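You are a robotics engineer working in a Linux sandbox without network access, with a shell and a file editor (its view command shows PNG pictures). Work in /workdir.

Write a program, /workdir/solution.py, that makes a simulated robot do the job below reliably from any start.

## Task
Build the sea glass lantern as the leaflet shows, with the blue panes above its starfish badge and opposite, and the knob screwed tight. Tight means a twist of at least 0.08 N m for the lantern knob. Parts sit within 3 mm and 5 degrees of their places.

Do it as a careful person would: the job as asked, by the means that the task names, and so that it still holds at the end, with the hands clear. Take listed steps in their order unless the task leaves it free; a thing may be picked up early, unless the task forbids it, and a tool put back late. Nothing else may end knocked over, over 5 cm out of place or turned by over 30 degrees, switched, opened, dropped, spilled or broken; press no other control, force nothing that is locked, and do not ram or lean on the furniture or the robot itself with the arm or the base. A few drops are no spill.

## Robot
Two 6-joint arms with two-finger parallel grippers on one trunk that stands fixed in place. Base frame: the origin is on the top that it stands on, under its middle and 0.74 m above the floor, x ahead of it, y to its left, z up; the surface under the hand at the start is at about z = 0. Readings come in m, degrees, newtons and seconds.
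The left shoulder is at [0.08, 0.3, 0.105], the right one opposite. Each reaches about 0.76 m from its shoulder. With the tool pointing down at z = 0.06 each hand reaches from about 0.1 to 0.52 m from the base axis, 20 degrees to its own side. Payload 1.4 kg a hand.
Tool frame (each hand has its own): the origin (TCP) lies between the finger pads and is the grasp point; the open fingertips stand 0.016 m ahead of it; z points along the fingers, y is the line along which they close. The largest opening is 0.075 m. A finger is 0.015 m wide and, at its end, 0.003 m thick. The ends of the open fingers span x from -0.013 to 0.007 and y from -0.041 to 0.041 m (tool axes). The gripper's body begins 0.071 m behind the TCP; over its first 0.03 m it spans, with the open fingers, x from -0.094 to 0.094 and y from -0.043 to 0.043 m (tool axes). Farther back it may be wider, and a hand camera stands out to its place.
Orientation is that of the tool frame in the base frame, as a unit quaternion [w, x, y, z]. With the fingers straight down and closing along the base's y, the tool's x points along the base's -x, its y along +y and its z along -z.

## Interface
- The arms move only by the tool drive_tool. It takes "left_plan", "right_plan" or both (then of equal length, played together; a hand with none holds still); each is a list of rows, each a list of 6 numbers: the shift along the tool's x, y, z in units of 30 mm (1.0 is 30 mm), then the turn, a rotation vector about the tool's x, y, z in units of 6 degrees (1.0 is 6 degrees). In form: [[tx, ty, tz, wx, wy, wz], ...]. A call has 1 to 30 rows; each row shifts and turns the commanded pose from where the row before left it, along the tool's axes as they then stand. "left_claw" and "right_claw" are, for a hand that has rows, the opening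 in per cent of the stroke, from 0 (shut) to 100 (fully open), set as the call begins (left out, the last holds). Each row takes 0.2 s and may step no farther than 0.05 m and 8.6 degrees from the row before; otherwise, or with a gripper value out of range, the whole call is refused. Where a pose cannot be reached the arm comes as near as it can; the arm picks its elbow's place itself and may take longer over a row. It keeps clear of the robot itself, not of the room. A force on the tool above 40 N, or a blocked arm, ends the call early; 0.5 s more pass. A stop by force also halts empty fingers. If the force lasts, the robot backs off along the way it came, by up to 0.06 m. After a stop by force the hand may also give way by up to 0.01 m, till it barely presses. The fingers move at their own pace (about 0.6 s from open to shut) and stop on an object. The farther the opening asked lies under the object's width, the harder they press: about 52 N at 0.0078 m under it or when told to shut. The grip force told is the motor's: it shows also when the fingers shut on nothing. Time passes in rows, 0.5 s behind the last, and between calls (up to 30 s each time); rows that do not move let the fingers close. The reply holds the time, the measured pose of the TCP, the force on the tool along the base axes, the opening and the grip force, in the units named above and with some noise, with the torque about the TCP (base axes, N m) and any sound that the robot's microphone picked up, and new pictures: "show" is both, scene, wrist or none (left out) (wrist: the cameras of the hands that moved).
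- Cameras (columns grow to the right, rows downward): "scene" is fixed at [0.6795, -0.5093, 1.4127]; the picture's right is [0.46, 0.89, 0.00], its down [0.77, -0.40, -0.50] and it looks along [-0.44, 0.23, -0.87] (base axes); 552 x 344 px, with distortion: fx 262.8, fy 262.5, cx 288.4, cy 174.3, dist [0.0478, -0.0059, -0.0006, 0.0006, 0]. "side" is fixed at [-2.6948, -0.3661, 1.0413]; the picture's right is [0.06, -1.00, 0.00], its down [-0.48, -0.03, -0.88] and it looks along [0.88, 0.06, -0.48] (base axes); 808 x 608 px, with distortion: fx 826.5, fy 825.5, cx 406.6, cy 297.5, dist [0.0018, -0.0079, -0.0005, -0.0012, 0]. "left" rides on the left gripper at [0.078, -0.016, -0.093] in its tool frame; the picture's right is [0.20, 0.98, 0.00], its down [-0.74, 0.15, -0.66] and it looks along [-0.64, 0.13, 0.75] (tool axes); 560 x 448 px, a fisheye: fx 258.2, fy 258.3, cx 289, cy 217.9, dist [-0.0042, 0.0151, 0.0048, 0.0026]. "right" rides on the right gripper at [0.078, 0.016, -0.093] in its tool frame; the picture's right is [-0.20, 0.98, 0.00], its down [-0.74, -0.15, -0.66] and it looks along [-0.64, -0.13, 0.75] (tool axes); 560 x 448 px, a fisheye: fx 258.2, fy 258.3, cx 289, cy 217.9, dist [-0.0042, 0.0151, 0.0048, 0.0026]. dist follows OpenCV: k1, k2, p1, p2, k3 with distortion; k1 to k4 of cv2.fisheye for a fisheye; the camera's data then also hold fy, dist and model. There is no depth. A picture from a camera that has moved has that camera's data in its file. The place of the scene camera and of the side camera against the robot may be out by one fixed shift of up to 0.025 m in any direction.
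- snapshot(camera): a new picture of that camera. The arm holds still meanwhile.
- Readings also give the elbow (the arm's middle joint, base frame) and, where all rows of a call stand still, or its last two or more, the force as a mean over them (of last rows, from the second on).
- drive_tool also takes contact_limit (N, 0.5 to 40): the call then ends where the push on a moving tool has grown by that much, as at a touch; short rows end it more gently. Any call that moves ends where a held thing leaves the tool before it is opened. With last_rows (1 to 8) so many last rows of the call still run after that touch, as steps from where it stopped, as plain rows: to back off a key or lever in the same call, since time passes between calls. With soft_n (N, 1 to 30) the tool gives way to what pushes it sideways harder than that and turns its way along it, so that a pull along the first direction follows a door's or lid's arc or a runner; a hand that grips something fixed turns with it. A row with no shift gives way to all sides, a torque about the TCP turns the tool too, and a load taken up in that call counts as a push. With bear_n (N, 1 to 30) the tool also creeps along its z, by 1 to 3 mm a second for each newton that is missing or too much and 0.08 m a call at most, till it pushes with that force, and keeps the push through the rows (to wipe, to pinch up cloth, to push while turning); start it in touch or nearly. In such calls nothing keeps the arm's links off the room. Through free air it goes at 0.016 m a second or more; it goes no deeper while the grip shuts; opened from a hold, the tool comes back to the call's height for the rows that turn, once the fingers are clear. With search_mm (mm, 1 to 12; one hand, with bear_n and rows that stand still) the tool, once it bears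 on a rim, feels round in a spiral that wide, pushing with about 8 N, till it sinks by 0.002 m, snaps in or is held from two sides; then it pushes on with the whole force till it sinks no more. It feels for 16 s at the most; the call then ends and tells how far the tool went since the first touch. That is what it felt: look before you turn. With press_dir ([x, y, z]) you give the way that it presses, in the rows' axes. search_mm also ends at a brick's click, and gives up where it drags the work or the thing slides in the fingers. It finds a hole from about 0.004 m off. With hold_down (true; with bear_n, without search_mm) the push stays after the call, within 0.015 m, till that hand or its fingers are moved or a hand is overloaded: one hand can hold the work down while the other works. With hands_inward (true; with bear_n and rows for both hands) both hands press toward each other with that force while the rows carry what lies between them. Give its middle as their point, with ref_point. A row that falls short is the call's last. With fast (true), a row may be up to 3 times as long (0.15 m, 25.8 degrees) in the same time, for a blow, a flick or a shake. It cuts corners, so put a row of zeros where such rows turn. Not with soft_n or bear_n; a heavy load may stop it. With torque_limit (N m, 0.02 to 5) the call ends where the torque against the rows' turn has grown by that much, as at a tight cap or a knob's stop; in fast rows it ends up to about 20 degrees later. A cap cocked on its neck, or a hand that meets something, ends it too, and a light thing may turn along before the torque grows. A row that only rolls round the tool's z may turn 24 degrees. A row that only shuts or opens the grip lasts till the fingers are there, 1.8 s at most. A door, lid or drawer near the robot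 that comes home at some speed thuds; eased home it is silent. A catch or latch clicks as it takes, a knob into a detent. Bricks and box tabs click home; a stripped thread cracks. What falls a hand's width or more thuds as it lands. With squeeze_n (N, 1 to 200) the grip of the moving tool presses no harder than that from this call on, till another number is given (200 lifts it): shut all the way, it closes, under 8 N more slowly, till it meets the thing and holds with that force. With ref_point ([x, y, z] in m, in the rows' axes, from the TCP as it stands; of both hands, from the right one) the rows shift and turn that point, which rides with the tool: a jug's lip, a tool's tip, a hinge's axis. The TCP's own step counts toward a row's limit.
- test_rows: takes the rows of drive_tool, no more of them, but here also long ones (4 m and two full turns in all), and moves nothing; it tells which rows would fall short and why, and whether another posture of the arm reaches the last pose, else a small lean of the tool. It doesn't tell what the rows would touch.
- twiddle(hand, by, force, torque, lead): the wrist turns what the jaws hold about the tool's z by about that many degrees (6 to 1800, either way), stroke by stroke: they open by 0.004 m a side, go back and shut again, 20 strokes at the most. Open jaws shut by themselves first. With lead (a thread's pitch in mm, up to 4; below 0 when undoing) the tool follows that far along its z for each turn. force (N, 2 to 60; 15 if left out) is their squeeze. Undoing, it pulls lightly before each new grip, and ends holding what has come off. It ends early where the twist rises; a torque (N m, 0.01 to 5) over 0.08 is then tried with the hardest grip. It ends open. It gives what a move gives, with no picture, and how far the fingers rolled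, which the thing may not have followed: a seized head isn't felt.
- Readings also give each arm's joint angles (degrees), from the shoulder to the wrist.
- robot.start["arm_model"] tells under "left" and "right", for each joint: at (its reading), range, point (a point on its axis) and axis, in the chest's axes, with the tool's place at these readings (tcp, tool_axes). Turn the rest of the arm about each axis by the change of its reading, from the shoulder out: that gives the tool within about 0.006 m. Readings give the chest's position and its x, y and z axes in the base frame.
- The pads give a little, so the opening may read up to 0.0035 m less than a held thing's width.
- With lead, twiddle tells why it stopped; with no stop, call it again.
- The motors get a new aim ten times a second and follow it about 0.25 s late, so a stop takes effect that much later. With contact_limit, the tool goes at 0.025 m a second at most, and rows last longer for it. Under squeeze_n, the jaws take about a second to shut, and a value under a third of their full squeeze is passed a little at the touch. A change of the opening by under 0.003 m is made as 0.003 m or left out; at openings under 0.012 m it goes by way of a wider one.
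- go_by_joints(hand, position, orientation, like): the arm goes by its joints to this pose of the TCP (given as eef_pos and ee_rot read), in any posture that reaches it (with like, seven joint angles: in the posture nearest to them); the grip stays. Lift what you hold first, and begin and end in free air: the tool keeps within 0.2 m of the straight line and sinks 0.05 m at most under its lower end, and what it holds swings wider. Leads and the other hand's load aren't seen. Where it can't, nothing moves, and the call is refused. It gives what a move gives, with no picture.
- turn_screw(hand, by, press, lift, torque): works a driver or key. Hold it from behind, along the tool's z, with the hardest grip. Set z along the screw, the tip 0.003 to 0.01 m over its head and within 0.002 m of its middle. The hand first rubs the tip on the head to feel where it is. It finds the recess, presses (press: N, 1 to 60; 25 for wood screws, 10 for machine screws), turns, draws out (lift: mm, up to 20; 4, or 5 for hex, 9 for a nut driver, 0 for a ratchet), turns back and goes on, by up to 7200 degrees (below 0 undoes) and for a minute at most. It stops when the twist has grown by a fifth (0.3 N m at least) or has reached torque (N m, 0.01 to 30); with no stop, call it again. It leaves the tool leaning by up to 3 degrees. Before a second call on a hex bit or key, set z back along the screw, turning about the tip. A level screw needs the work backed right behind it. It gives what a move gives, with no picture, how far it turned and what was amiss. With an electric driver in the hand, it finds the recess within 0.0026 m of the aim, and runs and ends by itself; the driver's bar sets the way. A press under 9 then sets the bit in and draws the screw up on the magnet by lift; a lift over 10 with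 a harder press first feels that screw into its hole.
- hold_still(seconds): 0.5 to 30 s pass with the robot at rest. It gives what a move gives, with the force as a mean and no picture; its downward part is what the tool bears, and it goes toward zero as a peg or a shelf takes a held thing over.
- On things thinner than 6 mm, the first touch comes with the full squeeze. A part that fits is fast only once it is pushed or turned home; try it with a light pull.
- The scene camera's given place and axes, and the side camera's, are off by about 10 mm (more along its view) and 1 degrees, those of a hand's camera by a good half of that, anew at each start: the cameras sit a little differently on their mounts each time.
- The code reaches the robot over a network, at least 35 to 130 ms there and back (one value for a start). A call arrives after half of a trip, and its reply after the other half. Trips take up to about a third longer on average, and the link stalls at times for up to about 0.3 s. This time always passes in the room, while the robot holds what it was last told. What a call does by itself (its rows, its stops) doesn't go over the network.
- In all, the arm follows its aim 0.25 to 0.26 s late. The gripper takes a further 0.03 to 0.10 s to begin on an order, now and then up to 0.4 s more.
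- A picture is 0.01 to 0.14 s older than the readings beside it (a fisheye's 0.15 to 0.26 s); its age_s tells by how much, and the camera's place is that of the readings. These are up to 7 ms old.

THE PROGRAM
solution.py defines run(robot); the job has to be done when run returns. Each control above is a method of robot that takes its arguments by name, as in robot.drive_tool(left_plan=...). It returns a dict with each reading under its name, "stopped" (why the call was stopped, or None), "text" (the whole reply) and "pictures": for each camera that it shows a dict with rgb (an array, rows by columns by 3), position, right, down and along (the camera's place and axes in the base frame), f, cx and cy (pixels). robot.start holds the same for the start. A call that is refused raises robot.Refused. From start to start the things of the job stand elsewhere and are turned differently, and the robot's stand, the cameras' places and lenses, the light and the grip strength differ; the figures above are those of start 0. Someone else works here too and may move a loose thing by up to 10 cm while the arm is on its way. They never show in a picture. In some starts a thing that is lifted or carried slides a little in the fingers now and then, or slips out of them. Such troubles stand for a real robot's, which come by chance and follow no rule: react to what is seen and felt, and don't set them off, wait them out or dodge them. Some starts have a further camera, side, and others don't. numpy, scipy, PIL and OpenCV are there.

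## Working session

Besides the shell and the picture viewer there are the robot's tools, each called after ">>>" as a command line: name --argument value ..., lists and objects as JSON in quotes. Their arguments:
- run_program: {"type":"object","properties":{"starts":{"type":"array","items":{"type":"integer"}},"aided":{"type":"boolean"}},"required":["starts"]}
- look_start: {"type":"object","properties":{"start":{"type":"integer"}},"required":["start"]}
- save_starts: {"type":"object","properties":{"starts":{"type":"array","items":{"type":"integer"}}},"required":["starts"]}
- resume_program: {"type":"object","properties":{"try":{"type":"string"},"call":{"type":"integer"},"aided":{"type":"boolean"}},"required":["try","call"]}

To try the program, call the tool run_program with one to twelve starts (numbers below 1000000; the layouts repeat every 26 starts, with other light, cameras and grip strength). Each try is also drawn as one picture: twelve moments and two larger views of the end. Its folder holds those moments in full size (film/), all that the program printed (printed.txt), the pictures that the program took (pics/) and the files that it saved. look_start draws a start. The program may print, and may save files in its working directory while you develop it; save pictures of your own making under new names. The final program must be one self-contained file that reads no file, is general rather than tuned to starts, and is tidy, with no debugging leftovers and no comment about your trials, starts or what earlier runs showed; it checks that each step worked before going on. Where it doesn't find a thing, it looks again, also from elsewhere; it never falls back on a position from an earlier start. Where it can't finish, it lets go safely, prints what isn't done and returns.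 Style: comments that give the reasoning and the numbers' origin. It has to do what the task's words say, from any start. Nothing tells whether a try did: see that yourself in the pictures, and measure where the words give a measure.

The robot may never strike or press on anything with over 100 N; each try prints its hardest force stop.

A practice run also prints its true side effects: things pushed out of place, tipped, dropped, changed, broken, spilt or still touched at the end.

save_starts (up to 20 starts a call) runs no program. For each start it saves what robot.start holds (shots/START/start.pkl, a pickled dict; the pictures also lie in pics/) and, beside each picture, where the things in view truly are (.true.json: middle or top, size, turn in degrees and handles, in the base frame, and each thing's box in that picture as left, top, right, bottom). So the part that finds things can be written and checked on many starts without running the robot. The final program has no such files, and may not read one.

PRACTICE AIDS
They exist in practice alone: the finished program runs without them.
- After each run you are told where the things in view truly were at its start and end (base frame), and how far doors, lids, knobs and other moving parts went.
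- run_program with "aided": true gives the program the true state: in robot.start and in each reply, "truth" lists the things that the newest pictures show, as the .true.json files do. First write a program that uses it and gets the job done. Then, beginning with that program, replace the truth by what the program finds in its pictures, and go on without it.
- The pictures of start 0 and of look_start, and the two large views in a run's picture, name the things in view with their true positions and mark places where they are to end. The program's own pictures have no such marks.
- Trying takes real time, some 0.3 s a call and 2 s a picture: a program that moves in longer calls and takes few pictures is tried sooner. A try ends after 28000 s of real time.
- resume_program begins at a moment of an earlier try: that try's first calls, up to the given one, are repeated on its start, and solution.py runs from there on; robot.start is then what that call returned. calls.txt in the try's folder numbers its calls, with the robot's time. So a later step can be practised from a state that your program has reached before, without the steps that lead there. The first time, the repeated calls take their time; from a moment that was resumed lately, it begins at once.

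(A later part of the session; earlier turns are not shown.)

```bash
cd /workdir && cat src/h_search.py src/c_view.py
```

```text
# ----------------------------------------------------------------------------------------------
# Searching pictures for a shape whose place is not known.
# ----------------------------------------------------------------------------------------------

SMALL = 0.05        # the radius under which a thing counts as small


def sphere_points(count):
    z = 1 - (2 * np.arange(count) + 1) / count
    a = np.arange(count) * np.pi * (3 - 5 ** 0.5)
    return np.c_[np.sqrt(1 - z * z) * np.cos(a), np.sqrt(1 - z * z) * np.sin(a), z]


class View:
    """A picture made ready for a search: the camera's pose, its colours, and what is not yet
    covered by known things (shape, pose)."""

    def __init__(self, picture, camera, white, covers):
        self.picture, self.back = picture, inv(camera).astype(np.float32)
        self.colours = picture.colours(white)
        self.soft = cv2.GaussianBlur(picture.channels, (0, 0), 1.2)
        steps = np.linalg.norm(np.gradient(self.soft, axis=(0, 1)), axis=(0, 3))
        steps = cv2.dilate(steps * picture.valid, np.ones((25, 25), np.uint8))
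        self.busy = steps / (steps + 8)
        self.free = picture.valid.copy()
        for shape, T in covers:
            for hull, _ in shape.solids:
                triangles = hull.points[hull.simplices]
                X = apply(self.back @ T, np.vstack([hull.points, triangles.mean(1),
                                                    *(triangles + triangles[:, [1, 2, 0]]) / 2]))
                X = X[X[:, 2] > 0.1 * np.linalg.norm(X, axis=1)]
                if len(X) > 2:
                    rim = cv2.convexHull(picture.project(X).astype(np.int32))
                    cv2.fillConvexPoly(self.free, rim, 0)

    def agreement(self, X, paints):
        """For sets of spots in the camera's axes: how well they show their colours, and how much
        that counts, by the share of them that is in sight."""
        pixels = self.picture.project(X.astype(np.float32))
        free = self.picture.at(self.free, pixels)
        x, y = np.moveaxis((pixels * free[..., None]).astype(int), 2, 0)
        return (self.colours[y, x, paints] * free).sum(1) / (free.sum(1) + 1e-6), free.mean(1) ** 2


class Template:
    """What a shape looks like from each side: coloured spots, and edges with the way across."""
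    SIDES = sphere_points(160)
    COUNT = 40

    def __init__(self, shape):
        self.shape = shape
        size = (len(self.SIDES), self.COUNT)
        self.made = np.zeros(size[0], bool)
        self.spots, self.edges, self.across = np.zeros((3, *size, 3), np.float32)
        self.paints, self.dark = np.zeros((2, *size), int)

    def make(self, k):
        shape, side, random = self.shape, self.SIDES[k], np.random.default_rng(k)
        eye = shape.middle + 0.35 * side
        points, normals, paints = (a[:600] for a in shape.skin)
        chance = np.maximum(normals @ side, 0) * ~shape.hides(eye, points, -0.15 * MM)
        # Each colour gets its say, however little of it there is.
        chance /= np.sqrt(np.bincount(paints, chance)[paints] + 1)
        pick = random.choice(len(points), self.COUNT, p=chance / chance.sum())
        self.spots[k], self.paints[k] = points[pick], paints[pick]
        points, tangents, dark, line = shape.edges(eye)
        across = np.cross(tangents, side)
        seen = np.flatnonzero(shape.shows(eye, points, line) & (np.linalg.norm(across, axis=1) > 0.3))
        pick = seen[np.linspace(0, len(seen) - 1, self.COUNT).astype(int)] if len(seen) else 0
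        self.edges[k], self.across[k] = points[pick], unit(across[pick])
        self.dark[k] = np.sign((across[pick] * dark[pick]).sum(-1))
        self.made[k] = True

    def rate(self, views, poses, width=None):
        """How well the colours agree, for each pose; with a width, times how much the picture
        changes over that width across the edges."""
        total, weight = np.zeros((2, len(poses)))
        for view in views:
            picture, T = view.picture, view.back @ poses.astype(np.float32)
            middle = apply(T, self.shape.middle)
            side = (-(middle[:, None] @ T[:, :3, :3])[:, 0] @ self.SIDES.T.astype(np.float32)).argmax(1)
            for k in np.unique(side[~self.made[side]]):
                self.make(k)
            value, share = view.agreement(apply(T, self.spots[side]), self.paints[side])
            if width:
                one, two = (picture.project(apply(T, self.edges[side] + e * self.across[side]))
                            for e in (width, -width))
                both = picture.at(view.free, one) * picture.at(view.free, two)
                change = picture.at(view.soft, one) - picture.at(view.soft, two)
                size = np.linalg.norm(change, axis=2) * (change[..., 0] * self.dark[side] <= 0)
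                value *= (both * size / (size + 30)).sum(1) / (both.sum(1) + 4)
            total, weight = total + share * value, weight + share
        return total / (weight + 0.25)


def scatter(random, poses, middle, shift_mm, turn_deg):
    """The poses, each shifted along and turned about the table's axes at random."""
    moved = poses.copy()
    turn = Rotation.from_rotvec(random.normal(size=(len(poses), 3)) * turn_deg * DEG).as_matrix()
    moved[:, :3, :3] = turn @ poses[:, :3, :3]
    moved[:, :3, 3] += apply(poses, middle) - apply(moved, middle) \
        + random.normal(size=(len(poses), 3)) * shift_mm * MM
    return moved


def distinct(poses, scores, shape, count):
    """The best poses, none of them near a better one."""
    marks = apply(poses, [shape.middle, shape.middle + shape.radius * EZ / 2])
    left, chosen = np.argsort(-scores), []
    while len(left) and len(chosen) < count:
        chosen.append(left[0])
        left = left[np.linalg.norm(marks[left] - marks[left[0]], axis=2).max(1) > shape.radius / 3]
    return poses[chosen], scores[chosen]


def grid_step(shape):
    return float(np.clip(shape.radius / 6, 6 * MM, 16 * MM))


def likely_places(views, shape, rests, grid, count):
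    """Sifts a grid of places (rows, columns, 3) with spots taken from all resting poses."""
    random = np.random.default_rng(0)
    points, normals, paints = (a[:400] for a in shape.skin)
    poses = rests[random.integers(len(rests), size=len(points))]
    up = np.argsort(-(poses[:, 2, :3] * normals).sum(1) + random.random(len(points)))[:20]
    spots = (poses[up, :3, :3] @ points[up, :, None])[..., 0] + poses[up, :3, 3]
    places = grid.reshape(-1, 3)
    total, weight = np.zeros((2, len(places)))
    for view in views:
        middles = view.picture.project(apply(view.back, places + spots.mean(0)))
        near = np.flatnonzero(np.abs(middles - view.picture.centre).max(1) < 300)
        value, share = view.agreement(apply(view.back, places[near, None] + spots), paints[up])
        if shape.radius < SMALL:
            # Walls and glare have pale colours too, but no sharp edges.
            value *= view.picture.at(view.busy, middles[near])
        total[near] += share * value
        weight[near] += share
    score = (total / (weight + 0.25)).reshape(grid.shape[:2]).astype(np.float32)
    if shape.radius < SMALL:
        # No one patch may crowd out the others: only its best place and those around count.
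        patch = np.ones((5, 5), np.uint8)
        score = cv2.dilate(score * (score == cv2.dilate(score, np.ones((7, 7), np.uint8))), patch)
    return places[np.argsort(-score.ravel())[:count]]


def search(views, shape, grid, aslant, guesses):
    """The likeliest few poses of a shape that rests on one of the grid's places, and the guesses,
    each with its score. aslant(poses) tells by how many degrees it may lean there."""
    template, random = Template(shape), np.random.default_rng(0)
    step_mm = grid_step(shape) / MM
    step_deg = np.clip(1.3 * grid_step(shape) / shape.radius / DEG, 10, 30)
    rests = np.array([shape.resting(yaw, tilt) for tilt in shape.tilts for yaw in
                      np.arange(0, max(shape.period, 1) if tilt % 180 == 0 else 360, step_deg)])
    places = likely_places(views, shape, rests, grid, min(1200, 20000 // len(rests)))
    poses = np.tile(rests, (len(places), 1, 1))
    poses[:, :3, 3] += np.repeat(places, len(rests), 0)
    scores = np.concatenate([template.rate(views, part, 0.5 * step_mm * MM)
                             for part in np.array_split(poses, len(poses) // 2000 + 1)])
    seeds = distinct(poses, scores, shape, 24)[0]
    for share in (0.6, 0.5, 0.3, 0.2):
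        turns = np.outer(aslant(seeds), (1, 1, 0)) + step_deg * EZ
        poses, turns = (np.repeat(a, 1600 // len(seeds), 0) for a in (seeds, turns))
        poses = scatter(random, poses, shape.middle, share * np.array([step_mm, step_mm, 4]),
                        share * turns).reshape(len(seeds), -1, 4, 4)
        poses[:, 0] = seeds
        width = max(2, 0.7 * share * step_mm) * MM
        scores = template.rate(views, poses.reshape(-1, 4, 4), width).reshape(len(seeds), -1)
        seeds, scores = distinct(poses[np.arange(len(seeds)), scores.argmax(1)], scores.max(1),
                                 shape, max(6, len(seeds) * 2 // 3))
    # A guess may lie in front of known things, whose pixels are masked; its edges will tell.
    floors = [0] * len(seeds[:6]) + [0.3] * len(guesses)
    seeds = np.array([*seeds[:6], *guesses])
    return zip(seeds, np.maximum(template.rate(views, seeds, width), floors))
# ----------------------------------------------------------------------------------------------
# Pictures of a hand's fisheye camera.
# ----------------------------------------------------------------------------------------------

# Each colour's mean and spread in warmth, (R - B) / max, and in greenness, (G - (R + B) / 2) / max,
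# in a picture balanced so that the lantern base's top is white.
COLOURS = {
    "pale": [(0.0, 0.09, 0.0, 0.04)],
    "cream": [(0.11, 0.08, 0.02, 0.035)],
    "slate": [(-0.12, 0.16, 0.0, 0.04)],
    "wood": [(0.28, 0.07, 0.03, 0.025)],
    "brass": [(0.72, 0.2, 0.09, 0.07), (0.33, 0.12, 0.135, 0.04)],      # dull, and shining
    "flame": [(0.48, 0.12, 0.04, 0.04)],
    "teal": [(-0.3, 0.1, 0.135, 0.05)],
    "blue": [(-0.5, 0.25, -0.03, 0.06)],
    "green": [(0.05, 0.12, 0.33, 0.15)],
}
COLOURS["glass"] = COLOURS["blue"] + COLOURS["green"]


class Picture:
    def __init__(self, data):
        self.focal = np.array([data["f"], data.get("fy", data["f"])])
        self.centre = np.array([data["cx"], data["cy"]])
        self.dist = np.array(data["dist"], float)
        self.rgb = np.asarray(data["rgb"], np.float32)[..., :3]
        # Edges are sought in brightness and two colour differences. Shading and wood grain
        # hardly show in the latter, so they count a little more.
        mix = np.array([[0.3, 0.5, 0.2], [0.9, -0.9, 0], [0.45, 0.45, -0.9]], np.float32)
        self.channels = self.rgb @ mix.T
        rows, columns = np.indices(self.rgb.shape[:2])
        lit = cv2.blur(self.rgb.max(2), (3, 3)) > 12
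        rim = np.hypot(columns - self.centre[0], rows - self.centre[1]) > 0.95 * self.focal[0]
        self.valid = cv2.erode((lit | ~rim).astype(np.uint8), np.ones((7, 7), np.uint8),
                               borderValue=0, borderType=cv2.BORDER_CONSTANT)

    def colours(self, white):
        """How well each pixel agrees with each of the colours, from 0 to 1."""
        r, g, b = np.moveaxis(cv2.GaussianBlur(self.rgb, (0, 0), 0.8) / np.float32(white), 2, 0)
        top = np.maximum(np.maximum(r, g), b) + 1e-3
        warm, green = (r - b) / top, (g - (r + b) / 2) / top
        return np.stack([np.max([np.exp(-0.5 * (((warm - w) / dw) ** 2 + ((green - n) / dn) ** 2) ** 2 / 3)
                                 for w, dw, n, dn in kinds], 0) for kinds in COLOURS.values()], 2)

    def project(self, X):
        """Pixels of points given in the camera's axes."""
        r = np.hypot(X[..., 0], X[..., 1]) + 1e-12
        t = np.minimum(np.arctan2(r, X[..., 2]), 1.6)
        t2, k = t * t, self.dist
        scale = t * (1 + t2 * (k[0] + t2 * (k[1] + t2 * (k[2] + t2 * k[3])))) / r
        return self.centre + self.focal * X[..., :2] * scale[..., None]

    def rays(self, pixels):
        xy = (np.asarray(pixels, float) - self.centre) / self.focal
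        d = np.linalg.norm(xy, axis=-1) + 1e-12
        t, k = d, self.dist
        for _ in range(8):
            t2 = t * t
            t = d / (1 + t2 * (k[0] + t2 * (k[1] + t2 * (k[2] + t2 * k[3]))))
        return np.concatenate([xy * (np.sin(t) / d)[..., None], np.cos(t)[..., None]], -1)

    def at(self, image, pixels):
        """The image's values at the nearest pixels; zero outside."""
        x, y = np.rint(pixels[..., 0]).astype(int), np.rint(pixels[..., 1]).astype(int)
        inside = (x >= 0) & (y >= 0) & (x < image.shape[1]) & (y < image.shape[0])
        values = image[np.where(inside, y, 0), np.where(inside, x, 0)]
        values[~inside] = 0
        return values

    def peaks(self, pixels, normals, dark, reach):
        """The sharpest steps within `reach` pixels across each edge point: their offsets and
        their strengths (0 to 1). A step of the wrong sense counts as none."""
        across = np.arange(-2 * reach - 3, 2 * reach + 4) / 2
        total = 0
        for along in (-1.2, 0, 1.2):
            spots = (pixels + along * normals[:, ::-1] * (1, -1))[:, None] \
                + across[:, None] * normals[:, None]
            total = total + cv2.remap(self.channels, spots.astype(np.float32), None,
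                                      cv2.INTER_CUBIC, borderMode=cv2.BORDER_REPLICATE)
        kernel = np.array([[-0.5, -1.5, -2, 0, 2, 1.5, 0.5]], np.float32) / 19.5
        change = cv2.filter2D(total, -1, kernel)[:, 3:-3]           # grey levels per pixel
        size = np.where(change[..., 0] * dark[:, None] > 0, 0, np.linalg.norm(change, axis=2))
        before, top, after = size[:, :-2], size[:, 1:-1], size[:, 2:]
        where = across[4:-4] + 0.25 * (before - after) / np.minimum(before - 2 * top + after, -1e-6)
        # Grain gives steps of about 1.5; a plain edge gives 5 to 40.
        strength = ((top > before) & (top >= after)) * np.clip((top - 1.5) / (top + 5), 0, 1)
        best = np.argsort(-strength, 1)[:, :2 + reach // 3]
        return (np.take_along_axis(a, best, 1).astype(np.float32)
                for a in (where.clip(-reach, reach), strength))
```

```bash
cd /workdir; ls; wc -l src/*.py; ls runs/029_start157 | head -200 | tr '\n' ' '
```

```text
ba.py
build.py
cal1.pkl
cal1b.pkl
cal1c.pkl
cal3.pkl
cal3b.pkl
col.pkl
crop.py
dev.py
dev0.py
dev1.py
dev2.py
ed.py
exp
feas.py
lz.py
mont.py
old
pics
plot.py
runs
shapefit.py
shapes_dev.py
shots
solution.py
src
start0
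sum.py
t.py
t10.py
t11.py
t12.py
t13.py
t14.py
t15.py
t16.py
t17.py
t18.py
t19.py
t2.py
t20.py
t21.py
t22.py
t23.py
t24.py
t25.py
t26.py
t27.py
t28.py
t29.py
t3.py
t30.py
t31.py
t32.py
t33.py
t34.py
t35.py
t36.py
t37.py
t38.py
t39.py
t4.py
t40.py
t41.py
t42.py
t43.py
t44.py
t45.py
t46.py
t5.py
t6.py
t7.py
t8.py
t9.py
tab.py
v
zoom.py
zp.py
    94 src/a_geom.py
   176 src/b_shape.py
    89 src/c_view.py
   189 src/d_parts.py
    90 src/e_belief.py
   130 src/f_chain.py
   112 src/g_fit.py
   175 src/h_search.py
   270 src/i_world.py
   205 src/j_plan.py
   174 src/k_arm.py
   155 src/l_kit.py
   130 src/m_grip.py
   199 src/n_move.py
   370 src/o_job.py
    79 src/z_debug.py
  2637 total
L001.jpg L001.pkl L002.jpg L002.pkl L003.jpg L003.pkl L004.jpg L004.pkl L005.jpg L005.pkl L006.jpg L006.pkl L007.jpg L007.pkl L008.jpg L008.pkl L009.jpg L009.pkl L010.jpg L010.pkl L011.jpg L011.pkl L012.jpg L012.pkl L013.jpg L013.pkl L014.jpg L014.pkl L015.jpg L015.pkl L016.jpg L016.pkl L017.jpg L017.pkl L018.jpg L018.pkl L019.jpg L019.pkl L020.jpg L020.pkl L021.jpg L021.pkl L022.jpg L022.pkl L023.jpg L023.pkl L024.jpg L024.pkl L025.jpg L025.pkl L026.jpg L026.pkl L027.jpg L027.pkl L028.jpg L028.pkl L029.jpg L029.pkl L030.jpg L030.pkl L031.jpg L031.pkl L032.jpg L032.pkl L033.jpg L033.pkl L034.jpg L034.pkl L035.jpg L035.pkl L036.jpg L036.pkl L037.jpg L037.pkl L038.jpg L038.pkl L039.jpg L039.pkl L040.jpg L040.pkl L041.jpg L041.pkl L042.jpg L042.pkl L043.jpg L043.pkl L044.jpg L044.pkl L045.jpg L045.pkl L046.jpg L046.pkl L047.jpg L047.pkl L048.jpg L048.pkl L049.jpg L049.pkl L050.jpg L050.pkl L051.jpg L051.pkl L052.jpg L052.pkl L053.jpg L053.pkl L054.jpg L054.pkl L055.jpg L055.pkl L056.jpg L056.pkl L057.jpg L057.pkl L058.jpg L058.pkl L059.jpg L059.pkl L060.jpg L060.pkl L061.jpg L061.pkl L062.jpg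 L062.pkl L063.jpg L063.pkl L064.jpg L064.pkl L065.jpg L065.pkl L066.jpg L066.pkl L067.jpg L067.pkl L068.jpg L068.pkl L069.jpg L069.pkl L070.jpg L070.pkl L071.jpg L071.pkl L072.jpg L072.pkl L073.jpg L073.pkl L074.jpg L074.pkl L075.jpg L075.pkl L076.jpg L076.pkl L077.jpg L077.pkl L078.jpg L078.pkl L079.jpg L079.pkl L080.jpg L080.pkl L081.jpg L081.pkl L082.jpg L082.pkl L083.jpg L083.pkl L084.jpg L084.pkl L085.jpg L085.pkl L086.jpg L086.pkl L087.jpg L087.pkl L088.jpg L088.pkl L089.jpg L089.pkl L090.jpg L090.pkl L091.jpg L091.pkl L092.jpg L092.pkl L093.jpg L093.pkl L094.jpg L094.pkl L095.jpg L095.pkl L096.jpg L096.pkl L097.jpg L097.pkl L098.jpg L098.pkl L099.jpg L099.pkl L100.jpg L100.pkl 
```

```bash
cd /workdir; cat src/h_search.py src/l_kit.py
```

```text
# ----------------------------------------------------------------------------------------------
# Searching pictures for a shape whose place is not known.
# ----------------------------------------------------------------------------------------------

SMALL = 0.05        # the radius under which a thing counts as small


def sphere_points(count):
    z = 1 - (2 * np.arange(count) + 1) / count
    a = np.arange(count) * np.pi * (3 - 5 ** 0.5)
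    return np.c_[np.sqrt(1 - z * z) * np.cos(a), np.sqrt(1 - z * z) * np.sin(a), z]


class View:
    """A picture made ready for a search: the camera's pose, its colours, and what is not yet
    covered by known things (shape, pose)."""

    def __init__(self, picture, camera, white, covers):
        self.picture, self.back = picture, inv(camera).astype(np.float32)
        self.colours = picture.colours(white)
        self.soft = cv2.GaussianBlur(picture.channels, (0, 0), 1.2)
        steps = np.linalg.norm(np.gradient(self.soft, axis=(0, 1)), axis=(0, 3))
        steps = cv2.dilate(steps * picture.valid, np.ones((25, 25), np.uint8))
        self.busy = steps / (steps + 8)
        self.free = picture.valid.copy()
        for shape, T in covers:
            for hull, _ in shape.solids:
                triangles = hull.points[hull.simplices]
                X = apply(self.back @ T, np.vstack([hull.points, triangles.mean(1),
                                                    *(triangles + triangles[:, [1, 2, 0]]) / 2]))
                X = X[X[:, 2] > 0.1 * np.linalg.norm(X, axis=1)]
                if len(X) > 2:
                    rim = cv2.convexHull(picture.project(X).astype(np.int32))
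                    cv2.fillConvexPoly(self.free, rim, 0)

    def agreement(self, X, paints):
        """For sets of spots in the camera's axes: how well they show their colours, and how much
        that counts, by the share of them that is in sight."""
        pixels = self.picture.project(X.astype(np.float32))
        free = self.picture.at(self.free, pixels)
        x, y = np.moveaxis((pixels * free[..., None]).astype(int), 2, 0)
        return (self.colours[y, x, paints] * free).sum(1) / (free.sum(1) + 1e-6), free.mean(1) ** 2


class Template:
    """What a shape looks like from each side: coloured spots, and edges with the way across."""
    SIDES = sphere_points(160)
    COUNT = 40

    def __init__(self, shape):
        self.shape = shape
        size = (len(self.SIDES), self.COUNT)
        self.made = np.zeros(size[0], bool)
        self.spots, self.edges, self.across = np.zeros((3, *size, 3), np.float32)
        self.paints, self.dark = np.zeros((2, *size), int)

    def make(self, k):
        shape, side, random = self.shape, self.SIDES[k], np.random.default_rng(k)
        eye = shape.middle + 0.35 * side
        points, normals, paints = (a[:600] for a in shape.skin)
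        chance = np.maximum(normals @ side, 0) * ~shape.hides(eye, points, -0.15 * MM)
        # Each colour gets its say, however little of it there is.
        chance /= np.sqrt(np.bincount(paints, chance)[paints] + 1)
        pick = random.choice(len(points), self.COUNT, p=chance / chance.sum())
        self.spots[k], self.paints[k] = points[pick], paints[pick]
        points, tangents, dark, line = shape.edges(eye)
        across = np.cross(tangents, side)
        seen = np.flatnonzero(shape.shows(eye, points, line) & (np.linalg.norm(across, axis=1) > 0.3))
        pick = seen[np.linspace(0, len(seen) - 1, self.COUNT).astype(int)] if len(seen) else 0
        self.edges[k], self.across[k] = points[pick], unit(across[pick])
        self.dark[k] = np.sign((across[pick] * dark[pick]).sum(-1))
        self.made[k] = True

    def rate(self, views, poses, width=None):
        """How well the colours agree, for each pose; with a width, times how much the picture
        changes over that width across the edges."""
        total, weight = np.zeros((2, len(poses)))
        for view in views:
            picture, T = view.picture, view.back @ poses.astype(np.float32)
            middle = apply(T, self.shape.middle)
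            side = (-(middle[:, None] @ T[:, :3, :3])[:, 0] @ self.SIDES.T.astype(np.float32)).argmax(1)
            for k in np.unique(side[~self.made[side]]):
                self.make(k)
            value, share = view.agreement(apply(T, self.spots[side]), self.paints[side])
            if width:
                one, two = (picture.project(apply(T, self.edges[side] + e * self.across[side]))
                            for e in (width, -width))
                both = picture.at(view.free, one) * picture.at(view.free, two)
                change = picture.at(view.soft, one) - picture.at(view.soft, two)
                size = np.linalg.norm(change, axis=2) * (change[..., 0] * self.dark[side] <= 0)
                value *= (both * size / (size + 30)).sum(1) / (both.sum(1) + 4)
            total, weight = total + share * value, weight + share
        return total / (weight + 0.25)


def scatter(random, poses, middle, shift_mm, turn_deg):
    """The poses, each shifted along and turned about the table's axes at random."""
    moved = poses.copy()
    turn = Rotation.from_rotvec(random.normal(size=(len(poses), 3)) * turn_deg * DEG).as_matrix()
    moved[:, :3, :3] = turn @ poses[:, :3, :3]
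    moved[:, :3, 3] += apply(poses, middle) - apply(moved, middle) \
        + random.normal(size=(len(poses), 3)) * shift_mm * MM
    return moved


def distinct(poses, scores, shape, count):
    """The best poses, none of them near a better one."""
    marks = apply(poses, [shape.middle, shape.middle + shape.radius * EZ / 2])
    left, chosen = np.argsort(-scores), []
    while len(left) and len(chosen) < count:
        chosen.append(left[0])
        left = left[np.linalg.norm(marks[left] - marks[left[0]], axis=2).max(1) > shape.radius / 3]
    return poses[chosen], scores[chosen]


def grid_step(shape):
    return float(np.clip(shape.radius / 6, 6 * MM, 16 * MM))


def likely_places(views, shape, rests, grid, count):
    """Sifts a grid of places (rows, columns, 3) with spots taken from all resting poses."""
    random = np.random.default_rng(0)
    points, normals, paints = (a[:400] for a in shape.skin)
    poses = rests[random.integers(len(rests), size=len(points))]
    up = np.argsort(-(poses[:, 2, :3] * normals).sum(1) + random.random(len(points)))[:20]
    spots = (poses[up, :3, :3] @ points[up, :, None])[..., 0] + poses[up, :3, 3]
    places = grid.reshape(-1, 3)
    total, weight = np.zeros((2, len(places)))
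    for view in views:
        middles = view.picture.project(apply(view.back, places + spots.mean(0)))
        near = np.flatnonzero(np.abs(middles - view.picture.centre).max(1) < 300)
        value, share = view.agreement(apply(view.back, places[near, None] + spots), paints[up])
        if shape.radius < SMALL:
            # Walls and glare have pale colours too, but no sharp edges.
            value *= view.picture.at(view.busy, middles[near])
        total[near] += share * value
        weight[near] += share
    score = (total / (weight + 0.25)).reshape(grid.shape[:2]).astype(np.float32)
    if shape.radius < SMALL:
        # No one patch may crowd out the others: only its best place and those around count.
        patch = np.ones((5, 5), np.uint8)
        score = cv2.dilate(score * (score == cv2.dilate(score, np.ones((7, 7), np.uint8))), patch)
    return places[np.argsort(-score.ravel())[:count]]


def search(views, shape, grid, aslant, guesses):
    """The likeliest few poses of a shape that rests on one of the grid's places, and the guesses,
    each with its score. aslant(poses) tells by how many degrees it may lean there."""
    template, random = Template(shape), np.random.default_rng(0)
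    step_mm = grid_step(shape) / MM
    step_deg = np.clip(1.3 * grid_step(shape) / shape.radius / DEG, 10, 30)
    rests = np.array([shape.resting(yaw, tilt) for tilt in shape.tilts for yaw in
                      np.arange(0, max(shape.period, 1) if tilt % 180 == 0 else 360, step_deg)])
    places = likely_places(views, shape, rests, grid, min(1200, 20000 // len(rests)))
    poses = np.tile(rests, (len(places), 1, 1))
    poses[:, :3, 3] += np.repeat(places, len(rests), 0)
    scores = np.concatenate([template.rate(views, part, 0.5 * step_mm * MM)
                             for part in np.array_split(poses, len(poses) // 2000 + 1)])
    seeds = distinct(poses, scores, shape, 24)[0]
    for share in (0.6, 0.5, 0.3, 0.2):
        turns = np.outer(aslant(seeds), (1, 1, 0)) + step_deg * EZ
        poses, turns = (np.repeat(a, 1600 // len(seeds), 0) for a in (seeds, turns))
        poses = scatter(random, poses, shape.middle, share * np.array([step_mm, step_mm, 4]),
                        share * turns).reshape(len(seeds), -1, 4, 4)
        poses[:, 0] = seeds
        width = max(2, 0.7 * share * step_mm) * MM
        scores = template.rate(views, poses.reshape(-1, 4, 4), width).reshape(len(seeds), -1)
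        seeds, scores = distinct(poses[np.arange(len(seeds)), scores.argmax(1)], scores.max(1),
                                 shape, max(6, len(seeds) * 2 // 3))
    # A guess may lie in front of known things, whose pixels are masked; its edges will tell.
    floors = [0] * len(seeds[:6]) + [0.3] * len(guesses)
    seeds = np.array([*seeds[:6], *guesses])
    return zip(seeds, np.maximum(template.rate(views, seeds, width), floors))


# ----------------------------------------------------------------------------------------------
# Finding the kit.
# ----------------------------------------------------------------------------------------------

# Stances (azimuth, reach, height, tilt, roll) from which the camera sees all that the arm can
# reach. They lie high over the tallest part, so they are safe before anything has been seen.
SURVEY = [(-15, 0.22, 0.18, 12, 0), (25, 0.24, 0.18, 12, 0), (65, 0.22, 0.18, 12, 0),
          (45, 0.33, 0.21, 28, 20), (15, 0.33, 0.21, 28, 0), (-10, 0.38, 0.21, 28, -20)]
SECOND_SURVEY = [(-45, 0.28, 0.2, 22, 0), (0, 0.3, 0.2, 22, 25), (35, 0.17, 0.17, 5, 0),
                 (85, 0.2, 0.18, 12, 0), (65, 0.33, 0.21, 28, 0), (-25, 0.42, 0.22, 35, 0)]


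class Kit:
    """The things on the bench. The base's axes are turned so that its badge faces along -y."""

    def __init__(self, world, arm):
        self.world, self.arm = world, arm
        self.surveys, self.racks = [SURVEY, SECOND_SURVEY], {}
        # Up first, then round.
        rise = arm.planner.stance(arm.tool.q[0], 0.26, 0.185, 15, 0)
        arm.follow(arm.planner.solve(rise[None])[0], rest=0, right_claw=arm.claw(8 * MM))
        self.shots = self.survey(self.surveys.pop(0))
        self.base = self.insist("base", self.find_base)
        self.insist("starfish badge", self.find_badge)
        self.find("leaflet", leaflet_shape(), needed=False)
        # Large things first: once known, they are masked out in the search for the others.
        self.roof = self.find("roof", roof_shape())
        self.frame = self.find("top frame", frame_shape())
        self.panes = self.find_board("pane", PANE_RACKS, pane_shape("glass"), PANE_SEATS)
        self.posts = self.find_board("post", POST_RACKS, post_shape(), POST_SEATS)
        self.holder = self.find("candle holder", holder_shape())
        self.candle = self.find("candle", candle_shape())
        self.knob = self.find("knob", knob_shape())
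        for thing in (self.roof, self.frame, self.holder, self.candle, self.knob):
            world.settle(thing)
        self.sort_panes()

    def visit(self, postures, *doubted):
        """Pictures from each of these postures that the arm finds a way to."""
        shots = []
        for q in postures:
            with suppress(Trouble):
                self.arm.travel(q, rest=3, show="wrist")
                shots.append(self.arm.look(*doubted))
        return shots

    def survey(self, stances):
        arm, planner = self.arm, self.arm.planner
        q = planner.solve(np.array([planner.stance(*stance) for stance in stances]))[0]
        return self.visit(q[planner.clearance(q, arm.opening, planner.obstacles(), arm.load) > 20 * MM])

    def inspect(self, thing):
        return self.visit(self.arm.planner.vantages(thing, self.arm.opening, self.arm.load), thing)

    def insist(self, name, attempt, needed=True):
        """What the attempt finds in the pictures so far, or else in more from elsewhere."""
        while True:
            found = attempt()
            if found or (not self.surveys and not needed):
                return found
            if not self.surveys:
                raise Trouble(f"the {name} is not to be seen")
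            self.shots += self.survey(self.surveys.pop(0))

    def find_base(self):
        # Till the base has shown how the arm errs, the pictures are too far apart to be joined.
        world, shape = self.world, base_shape()
        for shot in self.shots[1:] + self.shots[:1]:
            found = world.seek(shape, [shot], least=0.8)
            if found:
                base = world.add("base", shape)
                order = sorted(self.shots, key=lambda other: np.abs(other.q - shot.q).sum())
                world.place(base, (found[0], order))
                world.floors.append((base, (68 * MM, 68 * MM), DECK * MM))
                spots = MM * np.array([(x, y, DECK) for x in (-55, -35, 0, 35, 55) for y in (-36, 36)])
                white = np.median(world.samples(base, spots, EZ, self.shots)[0], 0)
                world.white = white / white[1]
                return base
        return None

    def find_badge(self):
        """The badge is a blue plate, 40 mm wide, round the starfish in the middle of one side."""
        spots = MM * np.array([(x, -68, z) for x in (-15, -11, 11, 15) for z in (19, 23, 27)])
        for turn in (spin(90 * k) for k in range(4)):
            blue = self.world.samples(self.base, apply(turn, spots), -turn[:3, 1], self.shots)[1]["blue"]
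            if blue.sum() > 0.4 * (len(blue) + 5):
                self.base.turn(turn)
                return True
        return False

    def find(self, name, shape, needed=True):
        found = self.insist(name, lambda: self.world.seek(shape, self.shots), needed)
        if found:
            thing = self.world.add(name, shape)
            self.world.place(thing, found)
            return thing
        return None

    def find_board(self, name, racks, shape, seats):
        """A board is sought together with the four parts that stand in its racks."""
        world = self.world
        found = self.insist(name + " board",
                            lambda: world.seek(board_shape(racks, shape, seats), self.shots))
        board = world.add(name + " board", board_shape(racks))
        # They stand on the board itself, so their height and their lean are known closely.
        play = spread(np.array([0.8, 0.3, 0.15]), np.array([0.4, 0.15, 0.3]))
        parts = [world.add(name, shape, board, seat, play) for seat in seats]
        world.place(board, found)
        world.floors.append((board, (130 * MM, 120 * MM), BOARD * MM))
        self.racks[name] = board
        return parts

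    def sort_panes(self):
        spots = MM * np.array([(x, 0, z) for x in range(-32, 33, 8) for z in range(30, 88, 8)])
        blueness = []
        for pane in self.panes:
            faces = [self.world.samples(pane, spots, side * EY, self.shots)[1] for side in (-1, 1)]
            blue, green = (sum(face[colour].sum() for face in faces) for colour in ("blue", "green"))
            blueness.append((blue + 1) / (blue + green + 2))
        debug("blueness", np.round(blueness, 2))
        for rank, k in enumerate(np.argsort(blueness)):
            colour = "green" if rank < 2 else "blue"
            self.panes[k].name, self.panes[k].shape = colour + " pane", pane_shape(colour)

    def refind(self, thing, guesses=()):
        """Looks closely at where a thing was, and then all round, for where it is now. What rides
        on it is sought with it."""
        world = self.world
        riders, shape, before = world.riders(thing), world.whole(thing), thing.pose()
        least = 0.5 if riders else 0.7 if thing is self.base else 0.55     # joints hide edges
        for stances in (SURVEY, SECOND_SURVEY, None):
            shots = self.inspect(thing)
            if shots and not thing.shape.loose and thing.fit.match > 0.75:
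                return
            found = shots and world.seek(shape, shots, [thing, *riders],
                                         apply(thing.pose(), shape.middle),
                                         [thing.pose(), *guesses], least)
            if found:
                break
            if stances is None:
                raise Trouble(f"the {thing.name} is not to be seen")
            shots = self.survey(stances)
            found = shots and world.seek(shape, shots, [thing, *riders], least=least)
            if found:
                thing.put(None, found[0], slack(thing, 4, 5))
        T, shots = found
        # Of the turns at which it looks the same, the one nearest to how it stood.
        T = max(T @ turns_of(thing.shape), key=lambda turned: turned[:3, 0] @ before[:3, 0])
        moved = np.linalg.norm(apply(T, shape.middle) - apply(before, shape.middle))
        debug("refind", thing.name, "moved %.1f" % (moved / MM), "tilt %.0f" % angle_between(T[:3, 2], EZ))
        if shape.loose and not riders or moved > 8 * MM:
            world.place(thing, (T, shots))
            world.settle(thing)
```

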